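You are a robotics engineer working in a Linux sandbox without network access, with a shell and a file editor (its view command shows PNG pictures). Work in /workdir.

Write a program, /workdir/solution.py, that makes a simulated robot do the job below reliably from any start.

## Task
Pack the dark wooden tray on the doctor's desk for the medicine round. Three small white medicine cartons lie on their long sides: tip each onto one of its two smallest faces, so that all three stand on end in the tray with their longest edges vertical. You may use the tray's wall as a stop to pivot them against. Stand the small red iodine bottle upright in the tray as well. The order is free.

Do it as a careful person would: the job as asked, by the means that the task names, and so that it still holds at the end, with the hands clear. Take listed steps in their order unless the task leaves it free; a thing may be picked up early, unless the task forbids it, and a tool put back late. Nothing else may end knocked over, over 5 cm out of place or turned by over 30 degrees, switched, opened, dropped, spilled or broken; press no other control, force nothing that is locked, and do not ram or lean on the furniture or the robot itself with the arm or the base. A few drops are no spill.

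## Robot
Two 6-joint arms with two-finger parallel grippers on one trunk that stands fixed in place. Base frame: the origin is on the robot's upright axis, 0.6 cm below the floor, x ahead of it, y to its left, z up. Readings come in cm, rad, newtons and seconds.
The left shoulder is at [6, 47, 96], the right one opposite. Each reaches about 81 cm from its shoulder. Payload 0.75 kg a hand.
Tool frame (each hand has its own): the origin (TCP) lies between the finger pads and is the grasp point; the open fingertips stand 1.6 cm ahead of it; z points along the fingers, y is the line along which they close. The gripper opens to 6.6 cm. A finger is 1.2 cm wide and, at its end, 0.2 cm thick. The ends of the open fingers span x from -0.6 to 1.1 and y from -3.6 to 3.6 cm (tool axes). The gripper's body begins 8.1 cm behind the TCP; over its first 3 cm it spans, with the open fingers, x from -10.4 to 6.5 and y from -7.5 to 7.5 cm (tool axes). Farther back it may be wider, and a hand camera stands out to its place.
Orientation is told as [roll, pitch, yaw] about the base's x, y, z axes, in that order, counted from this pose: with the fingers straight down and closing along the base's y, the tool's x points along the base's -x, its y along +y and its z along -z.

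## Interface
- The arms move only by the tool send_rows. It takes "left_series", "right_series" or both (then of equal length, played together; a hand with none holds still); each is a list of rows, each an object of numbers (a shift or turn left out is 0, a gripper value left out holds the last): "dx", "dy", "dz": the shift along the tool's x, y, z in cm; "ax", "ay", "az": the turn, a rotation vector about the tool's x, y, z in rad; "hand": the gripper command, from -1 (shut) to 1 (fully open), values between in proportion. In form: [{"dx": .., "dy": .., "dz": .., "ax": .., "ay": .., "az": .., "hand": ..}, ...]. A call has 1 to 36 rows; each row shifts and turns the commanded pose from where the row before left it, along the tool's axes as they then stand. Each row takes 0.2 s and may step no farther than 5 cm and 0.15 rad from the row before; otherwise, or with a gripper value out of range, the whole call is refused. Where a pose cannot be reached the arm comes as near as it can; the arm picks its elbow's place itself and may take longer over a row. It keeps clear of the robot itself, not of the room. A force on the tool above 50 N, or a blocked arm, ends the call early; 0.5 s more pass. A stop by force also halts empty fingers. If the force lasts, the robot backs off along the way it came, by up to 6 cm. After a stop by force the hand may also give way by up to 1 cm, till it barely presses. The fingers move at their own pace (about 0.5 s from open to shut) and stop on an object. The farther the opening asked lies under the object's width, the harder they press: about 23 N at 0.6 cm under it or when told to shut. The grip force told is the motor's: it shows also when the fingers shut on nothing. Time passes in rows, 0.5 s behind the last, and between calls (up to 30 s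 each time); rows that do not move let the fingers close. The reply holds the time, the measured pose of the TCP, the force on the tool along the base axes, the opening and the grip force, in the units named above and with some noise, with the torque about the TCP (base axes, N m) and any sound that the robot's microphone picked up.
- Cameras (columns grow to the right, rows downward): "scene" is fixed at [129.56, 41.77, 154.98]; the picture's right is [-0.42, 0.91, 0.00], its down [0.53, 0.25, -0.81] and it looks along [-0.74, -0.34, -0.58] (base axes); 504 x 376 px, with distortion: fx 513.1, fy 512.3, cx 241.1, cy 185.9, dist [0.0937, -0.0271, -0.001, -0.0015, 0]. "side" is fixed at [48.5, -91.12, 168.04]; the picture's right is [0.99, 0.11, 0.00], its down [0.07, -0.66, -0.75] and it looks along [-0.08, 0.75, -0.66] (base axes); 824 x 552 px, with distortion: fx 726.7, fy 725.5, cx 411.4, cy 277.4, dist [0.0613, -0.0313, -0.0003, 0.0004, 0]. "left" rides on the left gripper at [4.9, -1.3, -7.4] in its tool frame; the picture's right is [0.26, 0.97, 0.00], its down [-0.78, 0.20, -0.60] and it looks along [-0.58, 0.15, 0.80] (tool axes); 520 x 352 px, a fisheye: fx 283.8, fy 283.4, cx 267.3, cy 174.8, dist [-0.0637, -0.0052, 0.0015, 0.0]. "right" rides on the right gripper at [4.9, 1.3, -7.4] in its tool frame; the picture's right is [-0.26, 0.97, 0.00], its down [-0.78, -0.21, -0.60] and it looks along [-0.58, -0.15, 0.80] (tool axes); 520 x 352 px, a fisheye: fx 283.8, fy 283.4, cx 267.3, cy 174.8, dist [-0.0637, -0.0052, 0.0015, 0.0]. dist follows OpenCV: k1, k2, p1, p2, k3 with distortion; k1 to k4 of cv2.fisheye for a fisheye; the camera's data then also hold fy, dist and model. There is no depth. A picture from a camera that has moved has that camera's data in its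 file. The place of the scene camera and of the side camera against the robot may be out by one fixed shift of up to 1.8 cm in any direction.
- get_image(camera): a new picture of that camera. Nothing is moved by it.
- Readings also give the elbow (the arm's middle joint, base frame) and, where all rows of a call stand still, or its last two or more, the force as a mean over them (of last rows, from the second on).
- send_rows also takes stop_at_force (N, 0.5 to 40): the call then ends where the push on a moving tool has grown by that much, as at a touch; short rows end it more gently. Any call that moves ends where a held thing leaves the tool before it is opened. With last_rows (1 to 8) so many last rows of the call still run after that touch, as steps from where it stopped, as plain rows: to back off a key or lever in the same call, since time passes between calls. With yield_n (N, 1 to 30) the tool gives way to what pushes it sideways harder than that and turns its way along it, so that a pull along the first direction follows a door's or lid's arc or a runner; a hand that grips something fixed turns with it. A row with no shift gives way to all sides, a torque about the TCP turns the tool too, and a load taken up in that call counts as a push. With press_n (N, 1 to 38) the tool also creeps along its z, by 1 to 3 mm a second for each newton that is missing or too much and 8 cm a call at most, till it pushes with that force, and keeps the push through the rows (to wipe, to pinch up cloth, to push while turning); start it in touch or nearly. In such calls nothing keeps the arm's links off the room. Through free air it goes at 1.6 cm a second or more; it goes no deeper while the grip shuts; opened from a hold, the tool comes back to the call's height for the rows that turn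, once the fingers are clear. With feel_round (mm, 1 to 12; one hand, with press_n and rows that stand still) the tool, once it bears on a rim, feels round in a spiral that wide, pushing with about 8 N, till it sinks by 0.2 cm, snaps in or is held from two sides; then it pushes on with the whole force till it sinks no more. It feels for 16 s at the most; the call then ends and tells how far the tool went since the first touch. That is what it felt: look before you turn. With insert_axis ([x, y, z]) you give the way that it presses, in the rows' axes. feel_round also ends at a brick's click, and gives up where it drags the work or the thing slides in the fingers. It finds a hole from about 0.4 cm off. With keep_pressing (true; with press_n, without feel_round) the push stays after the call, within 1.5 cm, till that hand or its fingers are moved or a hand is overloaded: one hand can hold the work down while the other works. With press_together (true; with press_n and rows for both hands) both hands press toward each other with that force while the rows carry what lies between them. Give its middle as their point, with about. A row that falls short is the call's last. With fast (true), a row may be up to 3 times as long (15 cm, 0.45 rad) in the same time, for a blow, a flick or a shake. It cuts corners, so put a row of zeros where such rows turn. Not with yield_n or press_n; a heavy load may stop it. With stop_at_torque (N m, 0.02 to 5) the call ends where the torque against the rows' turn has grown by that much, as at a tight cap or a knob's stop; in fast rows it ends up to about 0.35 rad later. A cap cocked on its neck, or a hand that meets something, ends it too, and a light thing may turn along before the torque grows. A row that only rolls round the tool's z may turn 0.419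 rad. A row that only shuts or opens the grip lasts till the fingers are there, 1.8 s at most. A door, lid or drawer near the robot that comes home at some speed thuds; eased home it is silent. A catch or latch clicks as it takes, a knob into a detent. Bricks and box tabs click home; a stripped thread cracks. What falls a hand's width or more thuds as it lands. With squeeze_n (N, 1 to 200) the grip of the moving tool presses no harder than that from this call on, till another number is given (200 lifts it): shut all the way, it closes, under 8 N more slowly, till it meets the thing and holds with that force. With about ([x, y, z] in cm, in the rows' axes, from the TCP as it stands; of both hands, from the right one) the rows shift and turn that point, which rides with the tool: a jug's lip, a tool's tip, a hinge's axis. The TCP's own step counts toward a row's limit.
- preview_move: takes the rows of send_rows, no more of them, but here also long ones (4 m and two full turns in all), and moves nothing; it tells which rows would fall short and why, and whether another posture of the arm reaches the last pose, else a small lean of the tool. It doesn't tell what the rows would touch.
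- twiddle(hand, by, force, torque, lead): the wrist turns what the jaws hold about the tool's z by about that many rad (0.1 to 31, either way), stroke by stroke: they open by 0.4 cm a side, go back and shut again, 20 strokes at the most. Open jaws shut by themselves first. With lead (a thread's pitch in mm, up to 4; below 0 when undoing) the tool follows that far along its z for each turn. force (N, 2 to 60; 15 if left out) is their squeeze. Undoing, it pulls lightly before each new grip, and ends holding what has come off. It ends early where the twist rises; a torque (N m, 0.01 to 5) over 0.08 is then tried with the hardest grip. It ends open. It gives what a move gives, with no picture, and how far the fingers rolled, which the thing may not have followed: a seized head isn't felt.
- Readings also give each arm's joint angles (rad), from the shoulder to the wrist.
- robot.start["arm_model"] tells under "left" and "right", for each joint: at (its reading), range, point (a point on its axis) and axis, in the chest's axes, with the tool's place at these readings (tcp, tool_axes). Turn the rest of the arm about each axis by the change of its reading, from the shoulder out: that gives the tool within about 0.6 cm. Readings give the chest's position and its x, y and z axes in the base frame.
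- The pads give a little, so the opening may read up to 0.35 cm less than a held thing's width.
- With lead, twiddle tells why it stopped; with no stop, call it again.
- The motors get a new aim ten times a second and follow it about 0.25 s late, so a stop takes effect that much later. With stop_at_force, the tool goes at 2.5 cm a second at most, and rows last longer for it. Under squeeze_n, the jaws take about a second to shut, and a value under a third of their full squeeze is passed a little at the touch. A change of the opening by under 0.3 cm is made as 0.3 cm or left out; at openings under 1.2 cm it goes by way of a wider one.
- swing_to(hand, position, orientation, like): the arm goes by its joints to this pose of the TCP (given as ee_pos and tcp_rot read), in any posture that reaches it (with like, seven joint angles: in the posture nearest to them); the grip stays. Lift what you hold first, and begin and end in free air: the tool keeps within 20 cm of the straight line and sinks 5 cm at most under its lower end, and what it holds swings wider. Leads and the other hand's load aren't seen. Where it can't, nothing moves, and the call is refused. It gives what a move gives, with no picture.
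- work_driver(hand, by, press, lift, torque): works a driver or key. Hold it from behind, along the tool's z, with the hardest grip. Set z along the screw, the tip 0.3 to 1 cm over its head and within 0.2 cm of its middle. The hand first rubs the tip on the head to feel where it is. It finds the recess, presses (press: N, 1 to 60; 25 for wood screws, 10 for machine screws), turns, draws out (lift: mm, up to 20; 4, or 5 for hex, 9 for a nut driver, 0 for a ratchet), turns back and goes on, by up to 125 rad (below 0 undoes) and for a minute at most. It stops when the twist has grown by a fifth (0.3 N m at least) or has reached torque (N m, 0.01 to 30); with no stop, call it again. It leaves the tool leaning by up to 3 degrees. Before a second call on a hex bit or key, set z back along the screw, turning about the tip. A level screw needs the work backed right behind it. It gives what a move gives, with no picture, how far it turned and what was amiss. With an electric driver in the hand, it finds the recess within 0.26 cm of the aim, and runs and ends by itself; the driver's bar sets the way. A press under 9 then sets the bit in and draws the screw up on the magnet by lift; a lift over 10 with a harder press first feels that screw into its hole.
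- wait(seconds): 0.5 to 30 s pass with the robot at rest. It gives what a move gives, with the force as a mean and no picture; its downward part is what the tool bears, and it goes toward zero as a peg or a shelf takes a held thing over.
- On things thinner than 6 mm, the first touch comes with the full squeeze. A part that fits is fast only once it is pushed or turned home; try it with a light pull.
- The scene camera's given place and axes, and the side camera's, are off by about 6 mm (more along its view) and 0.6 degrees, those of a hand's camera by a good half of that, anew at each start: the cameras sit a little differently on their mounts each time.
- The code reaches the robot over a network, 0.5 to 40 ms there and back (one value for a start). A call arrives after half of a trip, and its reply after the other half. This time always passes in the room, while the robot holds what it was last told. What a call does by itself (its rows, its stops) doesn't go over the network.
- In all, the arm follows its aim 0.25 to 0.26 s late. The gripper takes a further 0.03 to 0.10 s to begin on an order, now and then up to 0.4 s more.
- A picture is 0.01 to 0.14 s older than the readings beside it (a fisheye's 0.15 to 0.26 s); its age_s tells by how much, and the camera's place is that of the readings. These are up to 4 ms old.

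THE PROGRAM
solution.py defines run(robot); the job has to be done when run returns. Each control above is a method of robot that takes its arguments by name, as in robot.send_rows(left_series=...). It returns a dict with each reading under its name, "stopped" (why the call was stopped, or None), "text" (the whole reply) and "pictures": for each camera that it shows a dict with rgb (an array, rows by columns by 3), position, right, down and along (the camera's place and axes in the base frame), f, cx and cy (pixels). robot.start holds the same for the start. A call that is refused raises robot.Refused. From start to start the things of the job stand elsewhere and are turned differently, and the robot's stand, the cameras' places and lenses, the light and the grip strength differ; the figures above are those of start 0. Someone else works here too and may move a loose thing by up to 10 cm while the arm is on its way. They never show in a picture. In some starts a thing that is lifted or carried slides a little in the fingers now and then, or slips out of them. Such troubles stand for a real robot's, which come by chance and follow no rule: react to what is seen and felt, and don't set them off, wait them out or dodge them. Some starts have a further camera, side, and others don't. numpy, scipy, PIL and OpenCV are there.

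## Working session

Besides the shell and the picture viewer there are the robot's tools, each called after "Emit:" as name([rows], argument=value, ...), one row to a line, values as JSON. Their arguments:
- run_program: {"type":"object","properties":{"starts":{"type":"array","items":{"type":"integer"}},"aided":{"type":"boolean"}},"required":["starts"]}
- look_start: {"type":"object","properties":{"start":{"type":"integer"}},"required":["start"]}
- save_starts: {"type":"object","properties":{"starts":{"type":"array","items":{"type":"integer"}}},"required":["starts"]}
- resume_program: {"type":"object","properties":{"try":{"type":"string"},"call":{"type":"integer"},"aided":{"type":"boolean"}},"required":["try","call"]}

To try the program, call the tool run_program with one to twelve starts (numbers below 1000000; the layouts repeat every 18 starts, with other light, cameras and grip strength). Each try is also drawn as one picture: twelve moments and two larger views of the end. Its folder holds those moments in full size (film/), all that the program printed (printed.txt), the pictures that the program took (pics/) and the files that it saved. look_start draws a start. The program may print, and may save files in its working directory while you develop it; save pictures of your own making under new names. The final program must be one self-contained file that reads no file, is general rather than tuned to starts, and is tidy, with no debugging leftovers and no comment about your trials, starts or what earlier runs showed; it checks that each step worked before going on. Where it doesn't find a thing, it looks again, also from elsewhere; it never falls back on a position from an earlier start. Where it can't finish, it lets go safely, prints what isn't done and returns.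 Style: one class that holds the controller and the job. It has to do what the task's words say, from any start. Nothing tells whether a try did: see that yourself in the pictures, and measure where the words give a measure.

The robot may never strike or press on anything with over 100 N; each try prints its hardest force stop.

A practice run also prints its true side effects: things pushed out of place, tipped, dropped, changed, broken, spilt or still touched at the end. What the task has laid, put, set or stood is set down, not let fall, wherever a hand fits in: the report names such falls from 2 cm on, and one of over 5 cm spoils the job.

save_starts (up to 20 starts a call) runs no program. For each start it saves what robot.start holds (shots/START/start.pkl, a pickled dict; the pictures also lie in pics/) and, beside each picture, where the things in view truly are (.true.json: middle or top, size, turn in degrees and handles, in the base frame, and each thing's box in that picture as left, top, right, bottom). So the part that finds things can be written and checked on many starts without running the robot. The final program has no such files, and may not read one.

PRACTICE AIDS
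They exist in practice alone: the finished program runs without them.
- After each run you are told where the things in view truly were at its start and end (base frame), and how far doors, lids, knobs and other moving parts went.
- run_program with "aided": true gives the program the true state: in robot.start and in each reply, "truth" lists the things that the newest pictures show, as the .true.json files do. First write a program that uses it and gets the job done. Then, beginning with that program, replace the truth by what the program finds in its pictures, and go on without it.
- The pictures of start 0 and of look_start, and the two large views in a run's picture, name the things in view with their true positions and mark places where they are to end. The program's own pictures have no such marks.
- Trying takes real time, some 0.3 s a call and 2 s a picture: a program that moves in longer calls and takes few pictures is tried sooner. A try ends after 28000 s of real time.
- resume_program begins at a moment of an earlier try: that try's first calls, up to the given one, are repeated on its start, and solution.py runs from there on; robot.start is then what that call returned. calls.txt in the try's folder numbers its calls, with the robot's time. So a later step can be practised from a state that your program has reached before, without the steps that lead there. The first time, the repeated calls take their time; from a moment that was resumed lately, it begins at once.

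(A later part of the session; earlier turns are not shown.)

```bash
cd /workdir; sed -n 330,760p solution.py
```

```text
class TrayPacker:
    """Controller for the two arms, and the job."""

    def __init__(self, robot):
        self.robot = robot
        self.finger = [lattice(*part, 1.3) for part in FINGER_PARTS]
        self.body = [lattice(*part, 2.2) for part in BODY_PARTS]
        self.shapes = {"carton": carton_shape(), "bottle": bottle_shape(), "tray": shape_of(tray_lines(), 1.5)}
        self.arms, self.cracked = {}, False
        for name, side in SIDE.items():
            shoulder = np.add(robot.start["chest position"], robot.start["arm_model"][name]["point"][1])
            arm = Record(name=name, side=side, shoulder=shoulder,
                         lag=JOINT_LAG.copy(), rising=np.zeros(6, int), touching=False,
                         sightings=[], errors=np.zeros(12), seen_at=np.zeros((0, 6)), strays=np.zeros((0, 6)))
            arm.home, *arm.lookouts = (self.joints_for(arm, pose([x, y * side, z], tool_axes(heading * side, lean)))
                                       for x, y, z, heading, lean in LOOKOUTS)
            self.arms[name] = arm
        self.read(robot.start)
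        for arm in self.arms.values():
            arm.command = arm.q.copy()
        self.cameras = list(robot.start["pictures"])
        self.tray, self.things, self.grip = None, [], None
        self.mounts, self.desk_colours, self.wary = {}, {}, True
        self.desk_spots, self.set_spots, self.setbacks, self.slipped = [], [], [], set()

    def other(self, arm):
        return self.arms["left" if arm.name == "right" else "right"]

    # ------------------------------------------------------------------ kinematics

    def forward(self, arm, q):
        """Tool pose at the given joint angles, with each joint's place and axis."""
        waist = about_z(arm.side * q[0])
        elbow = arm.shoulder + (waist @ about_y(q[1] + ELBOW_OFFSET))[:, 2] * UPPER_ARM
        forearm = waist @ about_y(q[1] + q[2])
        wrist = elbow + forearm[:, 2] * FOREARM
        rolled = forearm @ about_z(arm.side * q[3])
        axes = rolled @ about_y(q[4]) @ about_z(arm.side * q[5])
        return Record(p=wrist + axes[:, 2] * HAND, R=axes, elbow=elbow, wrist=wrist,
                      pivots=(arm.shoulder, arm.shoulder, elbow, wrist, wrist, wrist),
                      hinges=(arm.side * UP, waist[:, 1], waist[:, 1], arm.side * forearm[:, 2], rolled[:, 1],
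                              arm.side * axes[:, 2]))

    def reach_wrist(self, arm, wrist):
        """Waist, shoulder and elbow angles that bring the wrist as near as can be to a point."""
        x, y, z = wrist - arm.shoulder
        cosine = (x * x + y * y + z * z - UPPER_ARM ** 2 - FOREARM ** 2) / (2 * UPPER_ARM * FOREARM)
        bend = math.acos(min(max(cosine, -1.0), 0.98))
        slope = math.atan2(math.hypot(x, y), z) - math.atan2(FOREARM * math.sin(bend),
                                                             UPPER_ARM + FOREARM * math.cos(bend))
        return [arm.side * math.atan2(y, x), slope - ELBOW_OFFSET, bend + ELBOW_OFFSET]

    def joints_for(self, arm, tool):
        """Joint angles for a tool pose; they may lie outside the working range."""
        q = self.reach_wrist(arm, tool.p - tool.R[:, 2] * HAND)
        rest = (about_z(arm.side * q[0]) @ about_y(q[1] + q[2])).T @ tool.R
        return np.array(q + [arm.side * math.atan2(rest[1, 2], rest[0, 2]), math.acos(min(rest[2, 2], 1.0)),
                             arm.side * math.atan2(rest[2, 1], -rest[2, 0])])

    @staticmethod
    def joint_room(q):
        """How far joint angles are from the nearest end of their working range."""
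        return min((q - JOINT_MIN).min(), (JOINT_MAX - q).min())

    def straight(self, arm, start, goal):
        """Joint path along which the tool goes in a straight line from joints start to a pose."""
        begin = self.forward(arm, start)
        shift, twist = goal.p - begin.p, turn_between(begin.R, goal.R)
        path = [self.joints_for(arm, pose(begin.p + t * shift, turn(t * twist) @ begin.R))
                for t in np.linspace(0, 1, 9)[1:]]
        return np.unwrap([start] + path, axis=0)

    def sweep(self, arm, start, goal):
        """Joint path on which the wrist joints turn evenly and the tool keeps near the straight line."""
        begin, end = self.forward(arm, start), self.forward(arm, goal)
        path = []
        for t in np.linspace(0, 1, 21):
            q = start + t * (goal - start)
            for _ in range(4):
                now = self.forward(arm, q)
                q[:3] = self.reach_wrist(arm, now.wrist + 0.6 * (begin.p + t * (end.p - begin.p) - now.p))
            path.append(q)

    def error_terms(self, arm, q):
        """How far each unknown error of an arm, at its usual size, shifts and turns the tool."""
        tool = self.forward(arm, q)
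        by_joint = np.c_[np.cross(tool.hinges, tool.p - tool.pivots), tool.hinges].T
        return np.c_[by_joint * JOINT_ERROR, 0.6 * np.eye(6, 3), 0.3 * np.eye(6, 3) @ tool.R]

    def note_sighting(self, arm, q, tool):
        """Learn, by regression on all such sightings, from where the tool was seen at these joint readings."""
        read, stray = self.forward(arm, q), np.repeat([0.35, 0.015], 3) ** 2
        arm.sightings.append((q, self.error_terms(arm, q), np.r_[tool.p - read.p, turn_between(read.R, tool.R)]))
        joints, terms, misses = map(np.array, zip(*arm.sightings))
        terms = np.vstack(terms)
        alike = np.exp(-((joints - joints[:, None]) ** 2).sum(axis=2)) + 0.15 * np.eye(len(joints))
        weights = np.linalg.solve(terms @ terms.T + np.kron(alike, np.diag(stray)), misses.ravel())
        arm.errors, arm.seen_at, arm.strays = terms.T @ weights, joints, weights.reshape(-1, 6) * stray

    def error_at(self, arm, q):
        """The shift and turn from where the joints read the tool to where it truly is."""
        return self.error_terms(arm, q) @ arm.errors + np.exp(-((arm.seen_at - q) ** 2).sum(axis=1)) @ arm.strays

    def tool_of(self, arm, q=None):
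        """Where the tool truly is, now or at the given joint readings."""
        q = arm.q if q is None else q
        tool, error = self.forward(arm, q), self.error_at(arm, q)
        return pose(tool.p + error[:3], turn(error[3:]) @ tool.R)

    def as_read(self, arm, tool):
        """The pose that the joints will read when the tool is truly at this one."""
        read = tool
        for _ in range(3):
            error = self.error_at(arm, self.joints_for(arm, read))
            read = pose(tool.p - error[:3], turn(-error[3:]) @ tool.R)
        return read

    # ------------------------------------------------------------------ motion

    def read(self, reply):
        self.cracked |= "crack" in str(reply.get("heard"))
        for arm in self.arms.values():
            arm.q = np.delete(np.array(reply[arm.name + "_joint angles"], float), 2)
            arm.opening, arm.squeeze = reply[arm.name + "_opening"], reply[arm.name + "_gripper_force"]
            arm.loaded = arm.opening > EMPTY and arm.squeeze > SLACK
            arm.blocked = reply[arm.name + "_ft_force"][2] > BLOCKED

    def send(self, arm, rows, **options):
        """Play rows; False if the robot refused them, ended them early or didn't get there."""
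        done = True
        for first in range(0, len(rows), 36):
            try:
                reply = self.robot.send_rows(**{arm.name + "_series": rows[first:first + 36]}, **options)
                self.read(reply)
                done = not reply["stopped"]
            except self.robot.Refused:
                done = False
            if not done:
                break
        if not done or abs(arm.q - arm.command).max() > 0.15:
            arm.command = arm.q.copy()
            return False
        return True

    def follow(self, arm, path, pace):
        """Run along a joint path at up to pace cm a row, aiming ahead by each joint's friction lag."""
        tools = [self.forward(arm, q) for q in path]
        lengths = [max(np.linalg.norm(b.p - a.p), 22 * np.linalg.norm(turn_between(a.R, b.R)), 14 * abs(qb - qa).max())
                   for a, b, qa, qb in zip(tools, tools[1:], path, path[1:])]
        marks = np.r_[0, np.cumsum(np.array(lengths) + 1e-6)]
        t = np.linspace(0, 1, int(1.3 * marks[-1] / pace) + 3)[1:]
        aims = np.array([np.interp((0.4 * t + 0.6 * t * t * (3 - 2 * t)) * marks[-1], marks, q) for q in path.T]).T
        rows, turned_at, joints = [], arm.q.copy(), np.arange(6)
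        lag, moved = arm.q - arm.command, np.zeros(6, bool)
        for aim in aims:
            going = abs(aim - turned_at) > 0.002
            arm.rising[going] = (aim > turned_at)[going]
            turned_at[going] = aim[going]
            moved |= going
            rows += self.rows_to(arm, aim - np.where(moved, arm.lag[arm.rising, joints], lag))
        done = self.send(arm, rows)
        if done and not arm.touching:
            arm.lag[arm.rising, joints] = np.where(moved, np.clip(arm.q - arm.command, -0.07, 0.07),
                                                   arm.lag[arm.rising, joints])
        return done

    def rows_to(self, arm, command):
        """Rows that take the commanded pose to that of the given joint angles."""
        begin, end = self.forward(arm, arm.command), self.forward(arm, command)
        shift, twist = end.p - begin.p, turn_between(begin.R, end.R)
        count = int(max(np.linalg.norm(shift) / 4.5, np.linalg.norm(twist) / 0.14)) + 1
        steps = [np.array([shift, twist]) @ turn(twist * row / count) @ begin.R / count for row in range(count)]
        arm.command = command
        return [dict(zip(("dx", "dy", "dz", "ax", "ay", "az"), step.ravel().tolist())) for step in steps]

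    def go_straight(self, arm, tool, pace=1.0):
        return self.follow(arm, self.straight(arm, arm.q, self.as_read(arm, tool)), pace)

    def settle(self, arm, tool):
        """Go straight to a pose, making up for friction but not pushing on what is in the way; False if that fails."""
        for pace, near in ((0.8, 0.3), (0.4, 0.3), (0.4, 0.45), (0.4, 0.7)):
            before, lag = self.tool_of(arm).p, arm.lag.copy()
            if np.linalg.norm(before - tool.p) < near:
                break
            if not self.go_straight(arm, tool, pace):
                return False
            if arm.blocked or self.tool_of(arm).p[2] > before[2] - 0.08 > tool.p[2] + 0.4:
                arm.lag = lag
                break
        return np.linalg.norm(self.tool_of(arm).p - tool.p) < 0.9

    def travel(self, arm, tool):
        """Go to a pose by a clear route, gently when carrying; False if there is none or the arm is stopped."""
        grip = self.grip if self.grip and self.grip.arm is arm else None
        path = self.route(arm, arm.q, tool, arm.opening, grip)
        return path is not None and self.follow(arm, path, 2.0 if grip else 3.0)

    def set_jaws(self, arm, opening, **options):
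        self.send(arm, [{"hand": 2 * opening / FULL_OPENING - 1}] + [{"dx": 0.0}] * 3, **options)

    # ------------------------------------------------------------------ the scene as solids

    def in_tray(self, point):
        x, y, _ = ((point - self.tray.p) @ self.tray.R).T
        return (abs(x) < TRAY_X) & (abs(y) < TRAY_Y)

    def resting(self, kind, posture, x, y, heading):
        """A thing that rests at a spot, on the desk or on the tray's floor."""
        axes = about_z(heading) @ POSTURE[posture]
        p = np.array([x, y, self.tray.p[2] + abs(axes[2]) @ HALF[kind]])
        p[2] += TRAY_FLOOR * self.in_tray(p)
        return Record(kind=kind, posture=posture, p=p, R=axes, half=HALF[kind], round=kind == "bottle")

    def stands_in_tray(self, thing):
        return thing.posture == "end" and self.in_tray(thing.p)

    def packed(self, thing):
        """Whether a thing stands in the tray, and hasn't merely landed there after a slip."""
        set_down = any(np.linalg.norm(thing.p - spot) < 2.5 for spot in self.set_spots)
        return self.stands_in_tray(thing) and (set_down or thing.kind not in self.slipped)

    def fallen(self, thing):
        return thing.posture != "end" and self.in_tray(thing.p)

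    def tray_walls(self):
        x, y, w = TRAY_X, TRAY_Y, TRAY_WALL
        return [block(self.tray, (-x, -y, TRAY_FOOT), (w - x, y, TRAY_FRONT)),
                block(self.tray, (x - w, -y, TRAY_FOOT), (x, y, TRAY_RIM)),
                block(self.tray, (-x, -y, TRAY_FOOT), (x, w - y, TRAY_RIM)),
                block(self.tray, (-x, y - w, TRAY_FOOT), (x, y, TRAY_RIM))]

    def ledge(self):
        return block(self.tray, (-DESK_FRONT - 2, -30, 0), (-DESK_FRONT + 1.3, 30, DESK_LEDGE))

    def supports(self):
        return [block(self.tray, (-60, -80, -20), (80, 80, 0)), self.ledge(),
                block(self.tray, (-TRAY_X, -TRAY_Y, 0), (TRAY_X, TRAY_Y, TRAY_FLOOR))]

    def all_but(self, thing):
        return [other for other in self.things if other is not thing]

    def loads(self):
        return [self.grip.thing] if self.grip else []

    def fixtures(self, arm):
        """What an arm always has to keep clear of: the tray's walls, the desk's far part and the robot."""
        idle = self.forward(self.other(arm), self.other(arm).home)
        return self.tray_walls() + [block(self.tray, (TRAY_X + 4, -60, 0), (80, 60, 60)),
                                    block(pose(DECK[0], EYE), -DECK[1] - 1.5, DECK[1] + 1.5),
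                                    block(idle, (-15, -12, -27), (10, 12, 5))]

    def hand_parts(self, opening):
        """Surface points, in tool axes, of each convex part of the hand."""
        return self.body + [(finger + [0, opening / 2, 0]) * [1, way, 1] for way in (-1, 1) for finger in self.finger]

    def hand_cloud(self, tools, opening):
        """Points on the hand at these poses, with the room that each needs for the hand's errors."""
        points = np.vstack(self.hand_parts(opening))
        need = 0.3 + 0.07 * np.hypot(points[:, 0], points[:, 2])
        return Record(points=np.array([tool.p + points @ tool.R.T for tool in tools], np.float32), need=need, rooms={})

    @staticmethod
    def load_cloud(kind, places):
        """Points on a thing at these poses."""
        x, y, z = HALF[kind] * ([0.9, 0.9, 1] if kind == "bottle" else 1)
        points = lattice((-x, x, -y, y, -z), (-x, x, -y, y, z), 1.8)
        return Record(points=np.array([place.p + points @ place.R.T for place in places]), need=0.0, rooms={})

    @staticmethod
    def room(cloud, solids):
        """For each pose of a cloud, the room that is left between it and the solids."""
        for solid in solids:
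            if id(solid) not in cloud.rooms:
                cloud.rooms[id(solid)] = solid, (distance(cloud.points, solid) - cloud.need).min(axis=1)
        return np.min([cloud.rooms[id(solid)][1] for solid in solids] + [np.full(len(cloud.points), 99.0)], axis=0)

    # ------------------------------------------------------------------ planning

    @staticmethod
    def merit(room, enough):
        """Zero for enough room, falling ever faster below that, and minus infinity for none."""
        return np.where(room > 0, -np.maximum(1 - room / enough, 0) ** 2, -np.inf)

    def pose_merit(self, arm, tool):
        """Merit of a tool pose by the joints' room on the way down to it, and by earlier setbacks there."""
        low, high = (self.joints_for(arm, raised(tool, height)) - arm.errors[:6] * JOINT_ERROR for height in (0, 7.5))
        if abs(high - low).max() > 1.2:
            return -np.inf
        setbacks = sum(np.linalg.norm(tool.p - other.p) < 2 and abs(tool.R - other.R).max() < 0.3
                       for other in self.setbacks)
        return self.merit(min(self.joint_room(low), self.joint_room(high)), 0.25) - setbacks

    @staticmethod
    def grip_shapes(thing, arm):
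        """Ways to put the jaws round a thing: (heading, lean, width, offset of the TCP from its middle, merit)."""
        if thing.posture == "end" and thing.round:
            outward = math.atan2(*(thing.p - arm.shoulder)[1::-1])
            return [(outward + swing, lean, 4.0, height * UP, merit)
                    for height, merit in ((-1.2, 0), (-0.6, -1.2), (0.0, -2))
                    for swing in np.radians([0, -25, 25, -50, 50, -80, 80]) for lean in np.radians([10, 22, 35, 50])]
        if thing.posture == "end":
            return [(math.atan2(*(way * thing.R[1::-1, 1])), lean, 3.0, 2.0 * UP, 0)
                    for way in (-1, 1) for lean in np.radians([-22, 0, 22, 35, 50])]
        if thing.round:
            width, holds = 4.0, [(0.5, 0.3, 0), (-1.0, 0.3, -0.5), (0.0, 0.9, -0.5)]
        else:
            width, top = (3.0, 2.5) if thing.posture == "side" else (5.0, 1.5)
            deep = max(top - 1.4, 0.5)
            holds = [(0.6, deep, 0), (1.9, deep, -0.4), (1.9, top - 0.3, -1.3), (0.0, top - 0.3, -1),
                     (3.0, top - 0.8, -1.3), (-2.5, top - 0.8, -1.3)]
        return [(math.atan2(end[1], end[0]), lean, width,
                 (thing.R[:, 2] if thing.round else end) * along + above * UP, merit)
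                for end in (thing.R[:, 2], -thing.R[:, 2]) for along, above, merit in holds
                for lean in np.radians([-44, -36, -28, -20, 0, 20])]

    def grips(self, thing):
        """The ways in which a hand can take a thing, were there no other loose things."""
        found = []
        for arm in self.arms.values():
            fixtures = self.fixtures(arm)
            for heading, lean, width, offset, merit in self.grip_shapes(thing, arm):
                tool = pose(thing.p + offset, tool_axes(heading, lean))
                merit += self.pose_merit(arm, tool)
                if np.isinf(merit) or self.room(self.hand_cloud([tool], FULL_OPENING), self.supports())[0] < -0.4:
                    continue
                way_in = [tool, raised(tool, 3), backed_off(tool, 3), backed_off(tool, HOVER["pick"])]
                for opening in {min(width + gap, FULL_OPENING) for gap in (1.3, 1.9, 2.6, 3.6)}:
                    cloud = self.hand_cloud(way_in, opening)
                    found.append(Record(arm=arm, thing=thing, tool=tool, width=width, opening=opening, cloud=cloud,
                                        room=self.room(cloud, fixtures).min(), merit=merit,
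                                        held=chain(inverse(tool), thing)))
        return found

    def grip_merit(self, grip, others, give):
        """Merit of a grip among loose things, which the hand's margin may overlap by give."""
        room = min(grip.room, self.room(grip.cloud, others).min()) + give
        return grip.merit + 3 * self.merit(min(room, (grip.opening - grip.width) / 2 - 0.3), 1.4)

    @staticmethod
    def lean_for(grip, upright):
        """The hand's lean at which what it holds is upright, or else lies level."""
        x, _, z = FINGERS_DOWN @ grip.held.R[:, 2]
        lean = math.atan2(x, z) + (0 if upright else math.pi / 2)
        return lean if upright and grip.thing.round else (lean + 1.3) % math.pi - 1.3

    def set_down(self, grip, upright, x, y, heading):
        """The tool's pose, and the thing, when what a grip holds is lowered onto a spot."""
        axes = tool_axes(heading, self.lean_for(grip, upright))
        thing = Record(**{**vars(grip.thing), "R": axes @ grip.held.R, "p": np.array([x, y, self.tray.p[2]])})
        thing.posture = "end" if upright else "flat" if grip.width > 4.5 else "side"
        depth = thing.half[2 if upright else 0] if thing.round else abs(thing.R[2]) @ thing.half
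        thing.p[2] += TRAY_FLOOR * self.in_tray(thing.p) + depth
        return Record(tool=pose(thing.p - axes @ grip.held.p, axes), thing=thing, upright=upright, spot=(x, y, heading))

    def places(self, grip, upright):
        """The ways to stand in the tray, or lay down anywhere, what a grip holds, were there no other loose things."""
        arm, found = grip.arm, []
        if not -0.8 < self.lean_for(grip, upright) < 1.35:
            return None
        spots = [self.tray.p + self.tray.R @ [across, along, 0]
                 for across in (5.5, 2.0, -1.5, -5.0) for along in np.linspace(-10.5, 10.5, 7)]
        spots += [] if upright else self.desk_spots
        for spot, swing in itertools.product(spots, np.radians(range(-60, 61, 15))):
            place = self.set_down(grip, upright, *spot[:2], math.atan2(*(spot - arm.shoulder)[1::-1]) + swing)
            place.merit = self.pose_merit(arm, place.tool) - 0.1 * abs(swing)
            place.merit += 0.02 * (spot - self.tray.p) @ self.tray.R[:, 0] * (1 if upright else -1)
            if np.isfinite(place.merit):
                found.append(place)
        if not found:
            return None
        return Record(options=found, solids=self.fixtures(arm) + [self.ledge()], supports=self.supports(),
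                      hand=self.hand_cloud([place.tool for place in found], min(grip.width + 3.0, FULL_OPENING)),
                      load=self.load_cloud(grip.thing.kind, [place.thing for place in found]),
                      hand_lift=0.0 if upright else 2.0)

    def best_places(self, places, others, count):
        """The best few of these places, each at another spot, among the given loose things: (merit, place)."""
        if places is None:
            return []
        rooms = np.minimum(self.room(places.hand, places.solids + others),
                           self.room(places.hand, places.supports) + places.hand_lift)
        merits = (np.array([place.merit for place in places.options]) + 3 * self.merit(rooms, 2.0)
                  + 2 * self.merit(self.room(places.load, places.solids) - 1.0, 1.5)
                  + 2 * self.merit(self.room(places.load, others) - 1.0, 3.5)
                  + 6 * self.merit(self.room(places.load, list(filter(self.fallen, others))), 10.0))
        best = {}
        for index in np.argsort(-merits):
            if np.isfinite(merits[index]) and len(best) < count:
                best.setdefault(places.options[index].spot[:2], (merits[index], places.options[index]))
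        return list(best.values())

    def route(self, arm, start, goal, opening, grip):
        """The lowest clear joint path from joints start up, across and down to a tool pose, or None."""
        begin, goal = self.forward(arm, start), self.as_read(arm, goal)
        solids = self.fixtures(arm) + self.supports() + self.all_but(grip and grip.thing)
        for enough, rise in itertools.product((2.5, 1.5, 0.3), (0, 2, 4, 6, 9, 12, 16, 20)):
            level = min(begin.p[2], goal.p[2]) + rise
            up = self.straight(arm, start, raised(begin, max(level - begin.p[2], 0)))
            down = self.straight(arm, self.joints_for(arm, goal), raised(goal, max(level - goal.p[2], 0)))[::-1]
            across = self.sweep(arm, up[-1], down[0])
            path = np.vstack([up, across[1:], down[1:]])
            if min(self.joint_room(q) for q in path) < min(self.joint_room(start), 0) - 0.1:
                continue
            tools = [self.tool_of(arm, q) for q in across]
            rooms = self.room(self.hand_cloud(tools, opening), solids)
            if grip:
                loads = self.load_cloud(grip.thing.kind, [chain(tool, grip.held) for tool in tools])
                rooms = np.minimum(rooms, self.room(loads, solids) - 0.5)
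            if rooms.min() >= enough:
                return path
        return None

    def can_travel(self, grip, place):
        """Whether there is a way to a grip and from there to a place."""
        arm, start = grip.arm, grip.arm.q
        if grip is not self.grip:
            if self.route(arm, start, backed_off(grip.tool, HOVER["pick"]), grip.opening, None) is None:
                return False
            start = self.joints_for(arm, self.as_read(arm, raised(grip.tool, HOVER["pick"])))
        return self.route(arm, start, raised(place.tool, HOVER["place"]), grip.width, grip) is not None

    def best_grips(self, grips, others, give):
        """Of the grips that differ only in their opening or by a half turn, the best: (key, merit, grip)."""
        best = {}
        for grip in grips:
            key = grip.arm.name, grip.width, *np.round([self.lean_for(grip, True), *grip.held.p], 1)
            merit = self.grip_merit(grip, others, give) if grip is not self.grip else 0.0
            if merit > best.get(key, (key, -np.inf))[1]:
                best[key] = key, merit, grip
```

```bash
cd /workdir; sed -n 760,1100p solution.py
```

```text
                best[key] = key, merit, grip
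        return sorted(best.values(), key=lambda option: -option[1])

    def plan_packing(self, firsts, choices, places, give):
        """Beam search over orders, grips and places: the (grip, place) for a first that leads farthest, or None."""
        beam, ways = [Record(merit=0.0, todo=choices, done=[], first=None)], []
        staying = [thing for thing in self.things if not any(thing is choice.thing for choice in choices)]
        while beam:
            grown = []
            for way in beam:
                for choice in way.todo if way.first else firsts:
                    rest = [other for other in way.todo if other is not choice]
                    others = [other.thing for other in rest] + way.done + staying
                    for key, merit, grip in self.best_grips(choice.tipping, others, give)[:8]:
                        if key not in places:
                            places[key] = self.places(grip, True)
                        grown += [Record(merit=way.merit + merit + more, todo=rest, done=way.done + [place.thing],
                                         first=way.first or (grip, place))
                                  for more, place in self.best_places(places[key], others, 8)]
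            beam = self.spread(grown)
            ways = beam + ways
        steps = {id(way.first): way.first for way in ways}
        return next((step for step in steps.values() if self.can_travel(*step)), None)

    @staticmethod
    def spread(ways):
        """The best ways, but few of those that have the same things left, and one for each set of spots."""
        kept = {}
        for way in sorted(ways, key=lambda way: -way.merit):
            group = kept.setdefault(tuple(id(choice) for choice in way.todo), {})
            if len(group) < 10:
                group.setdefault(frozenset(tuple(thing.p[:2].round()) for thing in way.done), way)
        return sorted((way for group in kept.values() for way in group.values()), key=lambda way: -way.merit)

    def plan_relaying(self, choices, give):
        """A (grip, place) that lays a thing down where there is room to tip it, or None."""
        for choice in choices:
            others = self.all_but(choice.thing)
            for _, _, grip in self.best_grips(choice.grips, others, give)[:6]:
                for _, place in self.best_places(self.places(grip, False), others, 4):
                    if self.best_grips(self.choice(place.thing).tipping, others, -0.3) and self.can_travel(grip, place):
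                        return grip, place
        return None

    def choice(self, thing, grips=None):
        """A thing with its grips, and those of them with which it can be stood up."""
        grips = grips or self.grips(thing)
        return Record(thing=thing, grips=grips,
                      tipping=[grip for grip in grips if -0.4 < self.lean_for(grip, True) < 1.35])

    def plan(self, firsts, choices):
        """A (grip, place) for one of the firsts, or None; tight grips are taken only where there are no others."""
        places = {}
        for give in (0.0, 0.5, 1.0):
            step = self.plan_packing(firsts, choices, places, give) or self.plan_relaying(firsts, give)
            if step:
                return step
        return None

    def plan_clearing(self, fallen, choices):
        """A (grip, place) that moves a packed thing away from one that lies in the tray, or None."""
        pairs = itertools.product([choice.thing.p for choice in fallen], filter(self.packed, self.things))
        for spot, thing in sorted(pairs, key=lambda pair: np.linalg.norm(pair[1].p - pair[0])):
            first, gap = [self.choice(thing)], np.linalg.norm(thing.p - spot)
            step = gap < 14 and self.plan_packing(first, first + choices, {}, 0.5)
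            if step and np.linalg.norm(step[1].thing.p - spot) > gap + 3:
                return step
        return None

    def next_step(self):
        """The (grip, place) to go on with, or None. What is held comes first, then what lies in the tray."""
        choices = [self.choice(thing) for thing in self.things if not self.packed(thing)]
        if self.grip:
            held = [self.choice(self.grip.thing, [self.grip])]
            return self.plan(held, held + choices)
        fallen = [choice for choice in choices if self.fallen(choice.thing)]
        return self.plan(fallen, choices) or self.plan_clearing(fallen, choices) or self.plan(choices, choices)

    # ------------------------------------------------------------------ pictures

    def take_view(self, name, hide_load=False):
        """A picture, with its camera tethered to where that is believed to be."""
        picture = self.robot.get_image(camera=name)["pictures"][name]
        smooth = cv2.GaussianBlur(picture["rgb"].astype(np.float32), (0, 0), 0.7)
        red, green, blue = np.moveaxis(np.log(smooth + 25), -1, 0)
        view = Record(name=name, lens=picture, p=np.array(picture["position"], float),
                      R=np.c_[picture["right"], picture["down"], picture["along"]],
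                      colour=np.dstack([(red + green + blue) / 3, 1.5 * (red - green), 2 * (green - blue)]))
        if name in self.arms:
            arm = self.arms[name]
            tool = tether(self.tool_of(arm), BASE, 0.7, 0.025 if arm.sightings else 0.06)
            view.q, mount = arm.q, chain(inverse(self.forward(arm, arm.q)), view)
            tether(put(view, chain(tool, mount)), tool, 0.05, 0.002)
        elif name in self.mounts:
            tether(put(view, self.mounts[name]), BASE, 0.05, 0.001)
        else:
            tether(view, BASE, 1.0, 0.01)
        view.free = self.free_of_robot(view, hide_load)
        view.both = np.dstack([view.colour, view.free])
        return view

    def free_of_robot(self, view, hide_load):
        """Mask of the pixels that the robot doesn't fill; slim fingers seen from afar don't count."""
        free = np.zeros(view.colour.shape[:2], np.uint8)
        free[3:-3, 3:-3] = 1
        for arm in self.arms.values():
            tool, links = self.tool_of(arm), self.forward(arm, arm.q)
            parts = [tool.p + part @ tool.R.T for part in self.hand_parts(arm.opening)]
            if arm.name == view.name:
                parts = parts[len(self.body):]
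            else:
                joints = [arm.shoulder - 15 * UP, arm.shoulder, links.elbow, links.wrist]
                parts = [(part[:, None] + 0.8 * BALL).reshape(-1, 3) for part in parts[:len(self.body)]]
                parts += [np.vstack([a + 6 * BALL, b + 6 * BALL]) for a, b in zip(joints, joints[1:])]
            if hide_load and self.grip and self.grip.arm is arm:
                load = chain(tool, self.grip.held)
                parts.append(load.p + 1.2 * self.shapes[self.grip.thing.kind].points @ load.R.T)
            for part in parts:
                cv2.fillConvexPoly(free, cv2.convexHull(project(view, part).clip(-3000, 3000).astype(np.int32)), 0)
        return free.astype(np.float32)

    def in_sight(self, view, points, thing=None):
        """Which points on a thing are in the picture, and hidden neither by the robot nor by other things."""
        seen = sample(view.free, project(view, points)) > 0.99
        ways = view.p - points[seen]
        ways /= np.linalg.norm(ways, axis=1, keepdims=True)
        rays = points[seen, None] + np.r_[0.6:12:0.6, 12:32:1.5][:, None] * ways[:, None]
        screens = [(other, 0.3) for other in self.things + self.loads() if other is not thing]
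        for solid, margin in screens + [(wall, -0.1) for wall in self.tray_walls()]:
            clear = distance(rays, solid).min(axis=1) > margin
            seen[seen], rays = clear, rays[clear]
        return seen

    def edges(self, view, thing):
        """Points on the edges of a thing that a camera sees, with their pixels and the normals there."""
        shape = self.shapes[thing.kind]
        points = thing.p + shape.points @ thing.R.T
        facing = (shape.faces @ thing.R.T * (view.p - points)).sum(axis=2) > 0
        shown = np.where(shape.sharp, facing.any(axis=0), facing[0] != facing[1])
        shown[shown] = self.in_sight(view, points[shown], thing)
        points, tangents = points[shown], shape.tangents[shown] @ thing.R.T
        pixels = project(view, points)
        rates = np.stack([project(view, points + 0.01 * axis) - pixels for axis in EYE], -1) / 0.01
        along = np.einsum("nij,nj->ni", rates, tangents)
        length = np.linalg.norm(along, axis=1) + 1e-6
        normals = along[:, ::-1] * [1, -1] / length[:, None]
        scale = view.lens["f"] / np.linalg.norm(view.p - points, axis=1)
        return Record(points=points, pixels=pixels, normals=normals, rates=np.einsum("ni,nij->nj", normals, rates),
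                      scale=scale, weights=np.minimum(length / scale, 1))

    @staticmethod
    def edge_offsets(view, edges, reach):
        """Offsets in pixels from model edges to the likeliest colour steps near them, and the steps' clearness."""
        width = np.hypot(1.2, reach * edges.scale)[:, None]
        offsets = width * np.linspace(-2.5, 2.5, 25)
        gap = np.maximum(0.25 * width, 1.0)
        across, along = edges.normals[:, None], (edges.normals[:, ::-1] * [1, -1] * edges.scale[:, None])[:, None]
        middle = edges.pixels[:, None] + offsets[..., None] * across
        step = np.mean([sample(view.colour, middle + shift * along + gap[..., None] * across)
                        - sample(view.colour, middle + shift * along - gap[..., None] * across)
                        for shift in (-0.4, -0.2, 0, 0.2, 0.4)], axis=0)
        step = np.linalg.norm(step, axis=2) * (sample(view.free, middle) > 0.99)
        before, peak, after = step[:, :-2], step[:, 1:-1], step[:, 2:]
        clearness = (peak >= np.maximum(before, after)) * peak ** 2 / (peak ** 2 + 0.25 ** 2)
        likely = clearness * np.exp(-0.5 * (offsets[:, 1:-1] / width) ** 2)
        best = np.arange(len(peak)), likely.argmax(axis=1)
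        nudge = (after - before)[best] / np.maximum(2 * (2 * peak - before - after)[best], 1e-6)
        return offsets[:, 1:-1][best] + nudge.clip(-0.5, 0.5) * width[:, 0] * 5 / 24, likely[best]

    def fit(self, views, things, reaches):
        """Adjust things, cameras and what they are tethered to, so that model edges meet the pictures' edges."""
        bodies = list(views) + list(things)
        for body in bodies:
            if hasattr(body.anchor, "anchor") and not any(body.anchor is other for other in bodies):
                bodies.append(body.anchor)
        columns = {id(body): slice(6 * i, 6 * i + 6) for i, body in enumerate(bodies)}

        def equations(points, rates, body, other):
            rows = np.zeros((len(points), 6 * len(bodies)))
            for sign, member in ((1, body), (-1, other)):
                if id(member) in columns:
                    by_turn = rates[:, 3:] + np.cross(points - member.p, rates[:, :3])
                    rows[:, columns[id(member)]] = sign * np.c_[rates[:, :3], by_turn]
            return rows

        for reach in reaches:
            rows, misses = [], []
            for body in bodies:
                axes, expected = body.anchor.R.T, chain(body.anchor, body.expected)
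                rates = np.kron(np.eye(2), axes) / body.slack[:, None]
                rows.append(equations(np.tile(body.p, (6, 1)), rates, body, body.anchor))
                misses.append(rates @ np.r_[expected.p - body.p, turn_between(body.R, expected.R)])
            for view, thing in itertools.product(views, things):
                edges = self.edges(view, thing)
                if len(edges.points):
                    offsets, clearness = self.edge_offsets(view, edges, reach)
                    weights = np.sqrt(clearness * edges.weights) / np.hypot(2.0, 0.15 * edges.scale)
                    rates = np.c_[edges.rates, 0 * edges.rates] * weights[:, None]
                    rows.append(equations(edges.points, rates, thing, view))
                    misses.append(offsets * weights)
            rows = np.vstack(rows)
            steps = np.linalg.solve(rows.T @ rows, rows.T @ np.concatenate(misses))
            for body in bodies:
                step = steps[columns[id(body)]]
                body.p, body.R = body.p + step[:3], turn(step[3:]) @ body.R

    # ------------------------------------------------------------------ searching

    def paint(self, view):
        """Mark how pale, and how red, each pixel is when compared with the desk as this camera last saw it."""
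        spots = [(x, y, 0) for x in range(-24, 10) for y in range(-22, 23) if x < -14 or abs(y) > 18]
        spots = self.tray.p + spots @ self.tray.R.T
        colours = sample(view.colour, project(view, spots))[self.in_sight(view, spots)]
        if len(colours) > 80:
            self.desk_colours[view.name] = np.median(colours, axis=0)
        desk = self.desk_colours.get(view.name, np.median(view.colour, axis=(0, 1)))
        light, red, yellow = np.moveaxis(view.colour - desk, -1, 0)
        view.marks = np.dstack([np.minimum(ramp(-red - 0.6 * yellow, -0.18, 0.3), ramp(light - 0.6 * red, -1.15, 0.25)),
                                np.minimum(ramp(red, 0.0, 0.5), ramp(light + 0.6 * red, -0.9, -0.1)), view.free])

    def likeness(self, view, kind, centres, axes, margin):
        """For a shape at many poses: the sums and counts of how well a picture bears out its outline and colours."""
        shape, count = self.shapes[kind], len(centres)
        eyes = np.einsum("ni,nij->nj", view.p - centres, axes)
        facing = eyes @ shape.faces.transpose(0, 2, 1) > (shape.faces * shape.points).sum(axis=2)[:, None]
        which, edge = np.nonzero(facing[0] != facing[1])

        def pixels(offsets):
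            points = centres[:, None] + (shape.points + offsets) @ axes.transpose(0, 2, 1)
            return project(view, np.float32(points[which, edge]))

        outside = pixels(margin * shape.bulges)
        inner, outer = sample(view.both, pixels(-margin * shape.bulges)), sample(view.both, outside)
        seen, step = np.minimum(inner[:, 3], outer[:, 3]) > 0.99, (inner - outer)[:, :3]
        if kind == "tray":
            clear = ramp(step[:, 1] - 0.5 * step[:, 0], -0.6, 0.6)
            return np.array([np.bincount(which, seen * clear, count), np.bincount(which, seen, count)])
        ahead, behind = (sample(view.colour, pixels(way * shape.tangents)) for way in (0.45, -0.45))
        across, along = (step ** 2).sum(axis=1), ((ahead - behind) ** 2).sum(axis=1)
        spill = np.maximum(sample(view.marks, outside)[:, 0], 0)
        clear = 2 * across / (across + 1.5 * along + 0.14 ** 2) * (1 - spill) - 1
        marks = sample(view.marks, project(view, centres[:, None] + shape.skin.points @ axes.transpose(0, 2, 1)))
        slant = eyes @ shape.skin.normals.T / np.linalg.norm(eyes, axis=1)[:, None]
        shown = np.maximum(slant - 0.15, 0) * (marks[..., 2] > 0.99)
        fitting = np.where(shape.skin.red, marks[..., 1], marks[..., 0])
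        return np.array([np.bincount(which, seen * clear, count), np.bincount(which, seen, count),
                         (shown * fitting).sum(axis=1), shown.sum(axis=1)])

    def find_tray(self, views):
        """Search the space in front of the robot for the tray's dark outline."""
        steps, headings = np.arange(-24, 24.1, 2.0), np.arange(-5, 6) * 0.1
        spots = np.array([(heading, 55 + x, y, DESK_HEIGHT) for heading in headings for x in steps for y in steps])
        axes, total = np.array([about_z(heading) for heading in spots[:, 0]]), 0
        for view in views:
            likeness = sum(self.likeness(view, "tray", spots[:, 1:], axes, margin) for margin in (1.0, 3.0))
            odds = np.exp(20 * self.belief(likeness, 1.2)).reshape(len(headings), len(steps), -1)
            blur = 2.5 if view.name in SIDE else 0.8
            total += np.log(gaussian_filter(odds, (0.4 * blur, blur, blur)))
        self.tray = Record(kind="tray", p=spots[total.argmax(), 1:], R=axes[total.argmax()])

    def aim(self, view, spread):
        """Turn a camera, by up to a few times spread, till it has all that is known where its picture shows it."""
        ways, distant = np.c_[0 * EYE, view.R.T], np.linalg.norm(self.tray.p - view.p)

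        def score(twists, margin):
            total = -0.01 * (twists ** 2).sum(axis=1) / spread ** 2
            for body, widest in [(self.tray, 9.0)] + [(thing, 1.0) for thing in self.things]:
                seen_at = counter_moved(body, view.p, twists @ ways)
                total += self.belief(self.likeness(view, body.kind, *seen_at, min(margin * distant, widest)), 0.6)
            return total

        best = search(score, np.zeros(3), [1, 1, 0.5], ((spread, 0.06), (0.035, 0.03), (0.015, 0.016)))
        make_move([view], view.p, best @ ways)

    def register(self, views):
        """Find the tray, and with it where the cameras truly were."""
        self.things = []
        self.find_tray(views)
        tether(self.tray, BASE, [99, 99, 2], [1e-4, 1e-4, 9])
        hand_views = [view for view in views if view.name in self.arms]
        for view in hand_views:
            self.aim(view, 2 * view.anchor.slack[3])
        self.fit(hand_views, [self.tray], [1.5, 1, 1, 0.7, 0.5])
        for view in views:
            if view.name not in self.mounts:
                self.aim(view, 0.03)
        self.fit(views, [self.tray], [1, 0.7, 0.5, 0.3, 0.2, 0.2])
        for view in views:
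            self.paint(view)

    def rate(self, views, kind, posture, spots, margin):
        """How well the pictures show a resting thing at each spot (x, y, heading), from 0 to 1."""
        axes = Rotation.from_rotvec(spots[:, 2:] * UP).as_matrix() @ POSTURE[posture]
        centres = np.c_[spots[:, :2], np.full(len(spots), self.tray.p[2] + abs(POSTURE[posture][2]) @ HALF[kind])]
        centres[:, 2] += TRAY_FLOOR * self.in_tray(centres)
        x, y, _ = ((centres - self.tray.p) @ self.tray.R).T
        likely = np.where((-DESK_FRONT < x) & (x < TRAY_X) & (abs(y) < DESK_SIDE), 1.0, 0.65)
        return likely * self.belief(sum(self.likeness(view, kind, centres, axes, margin) for view in views), 1.0)

    @staticmethod
    def belief(likeness, caution):
        """One figure for a likeness; with caution, the little that is seen of a thing counts for less."""
        if len(likeness) == 2:
            return likeness[0] / (likeness[1] + 50 * caution)
        clear, edges, fitting, patches = likeness
        return (clear + edges) / (2 * edges + 50 * caution) * (fitting + patches) / (2 * patches + 6 * caution)

    def shortlists(self, views, area, fineness, sorts):
        """For each kind and posture, the likeliest spots among these points, each at several headings."""
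        lists = {}
        for kind, posture in sorts:
            count, arc = SEARCHES[kind, posture]
            spots = np.array([(x, y, heading) for x, y, _ in area
                              for heading in np.linspace(0, arc, 1 + (count - 1) * fineness, endpoint=False)])
            order = np.argsort(-self.rate(views, kind, posture, spots, 0.8))
            lists[kind, posture] = spots[order[:len(spots) // 20 + 8]]
        return lists

    def best_thing(self, views, shortlists, kinds):
        """The thing of one of these kinds that the pictures show most plainly, near the listed spots."""
        found = []
        for (kind, posture), spots in shortlists.items():
            if kind in kinds:
                score = functools.partial(self.rate, views, kind, posture)
                starts = spots[np.argsort(-score(spots, 0.8))[:8]]
                spot = search(score, starts, [1, 1, 0.25], ((0.7, 0.6), (0.3, 0.45)), 160)
                found.append(self.resting(kind, posture, *spot))
                found[-1].belief = score(spot[None], 0.45)[0]
        return max(found, key=lambda thing: thing.belief)

    def without(self, views, things):
        """The pictures with these things blanked out."""
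        copies = [Record(**{**vars(view), "both": view.both.copy(), "marks": view.marks.copy()}) for view in views]
        for view, thing in itertools.product(copies, things):
            hull = cv2.convexHull(np.int32(project(view, thing.p + 1.08 * self.shapes[thing.kind].points @ thing.R.T)))
            blank = cv2.fillConvexPoly(np.zeros_like(view.free), hull, 1) > 0
            view.both[blank] = view.marks[blank] = 0
        return copies

    def missing(self):
        """The kinds of the things that are neither found nor in a hand."""
```

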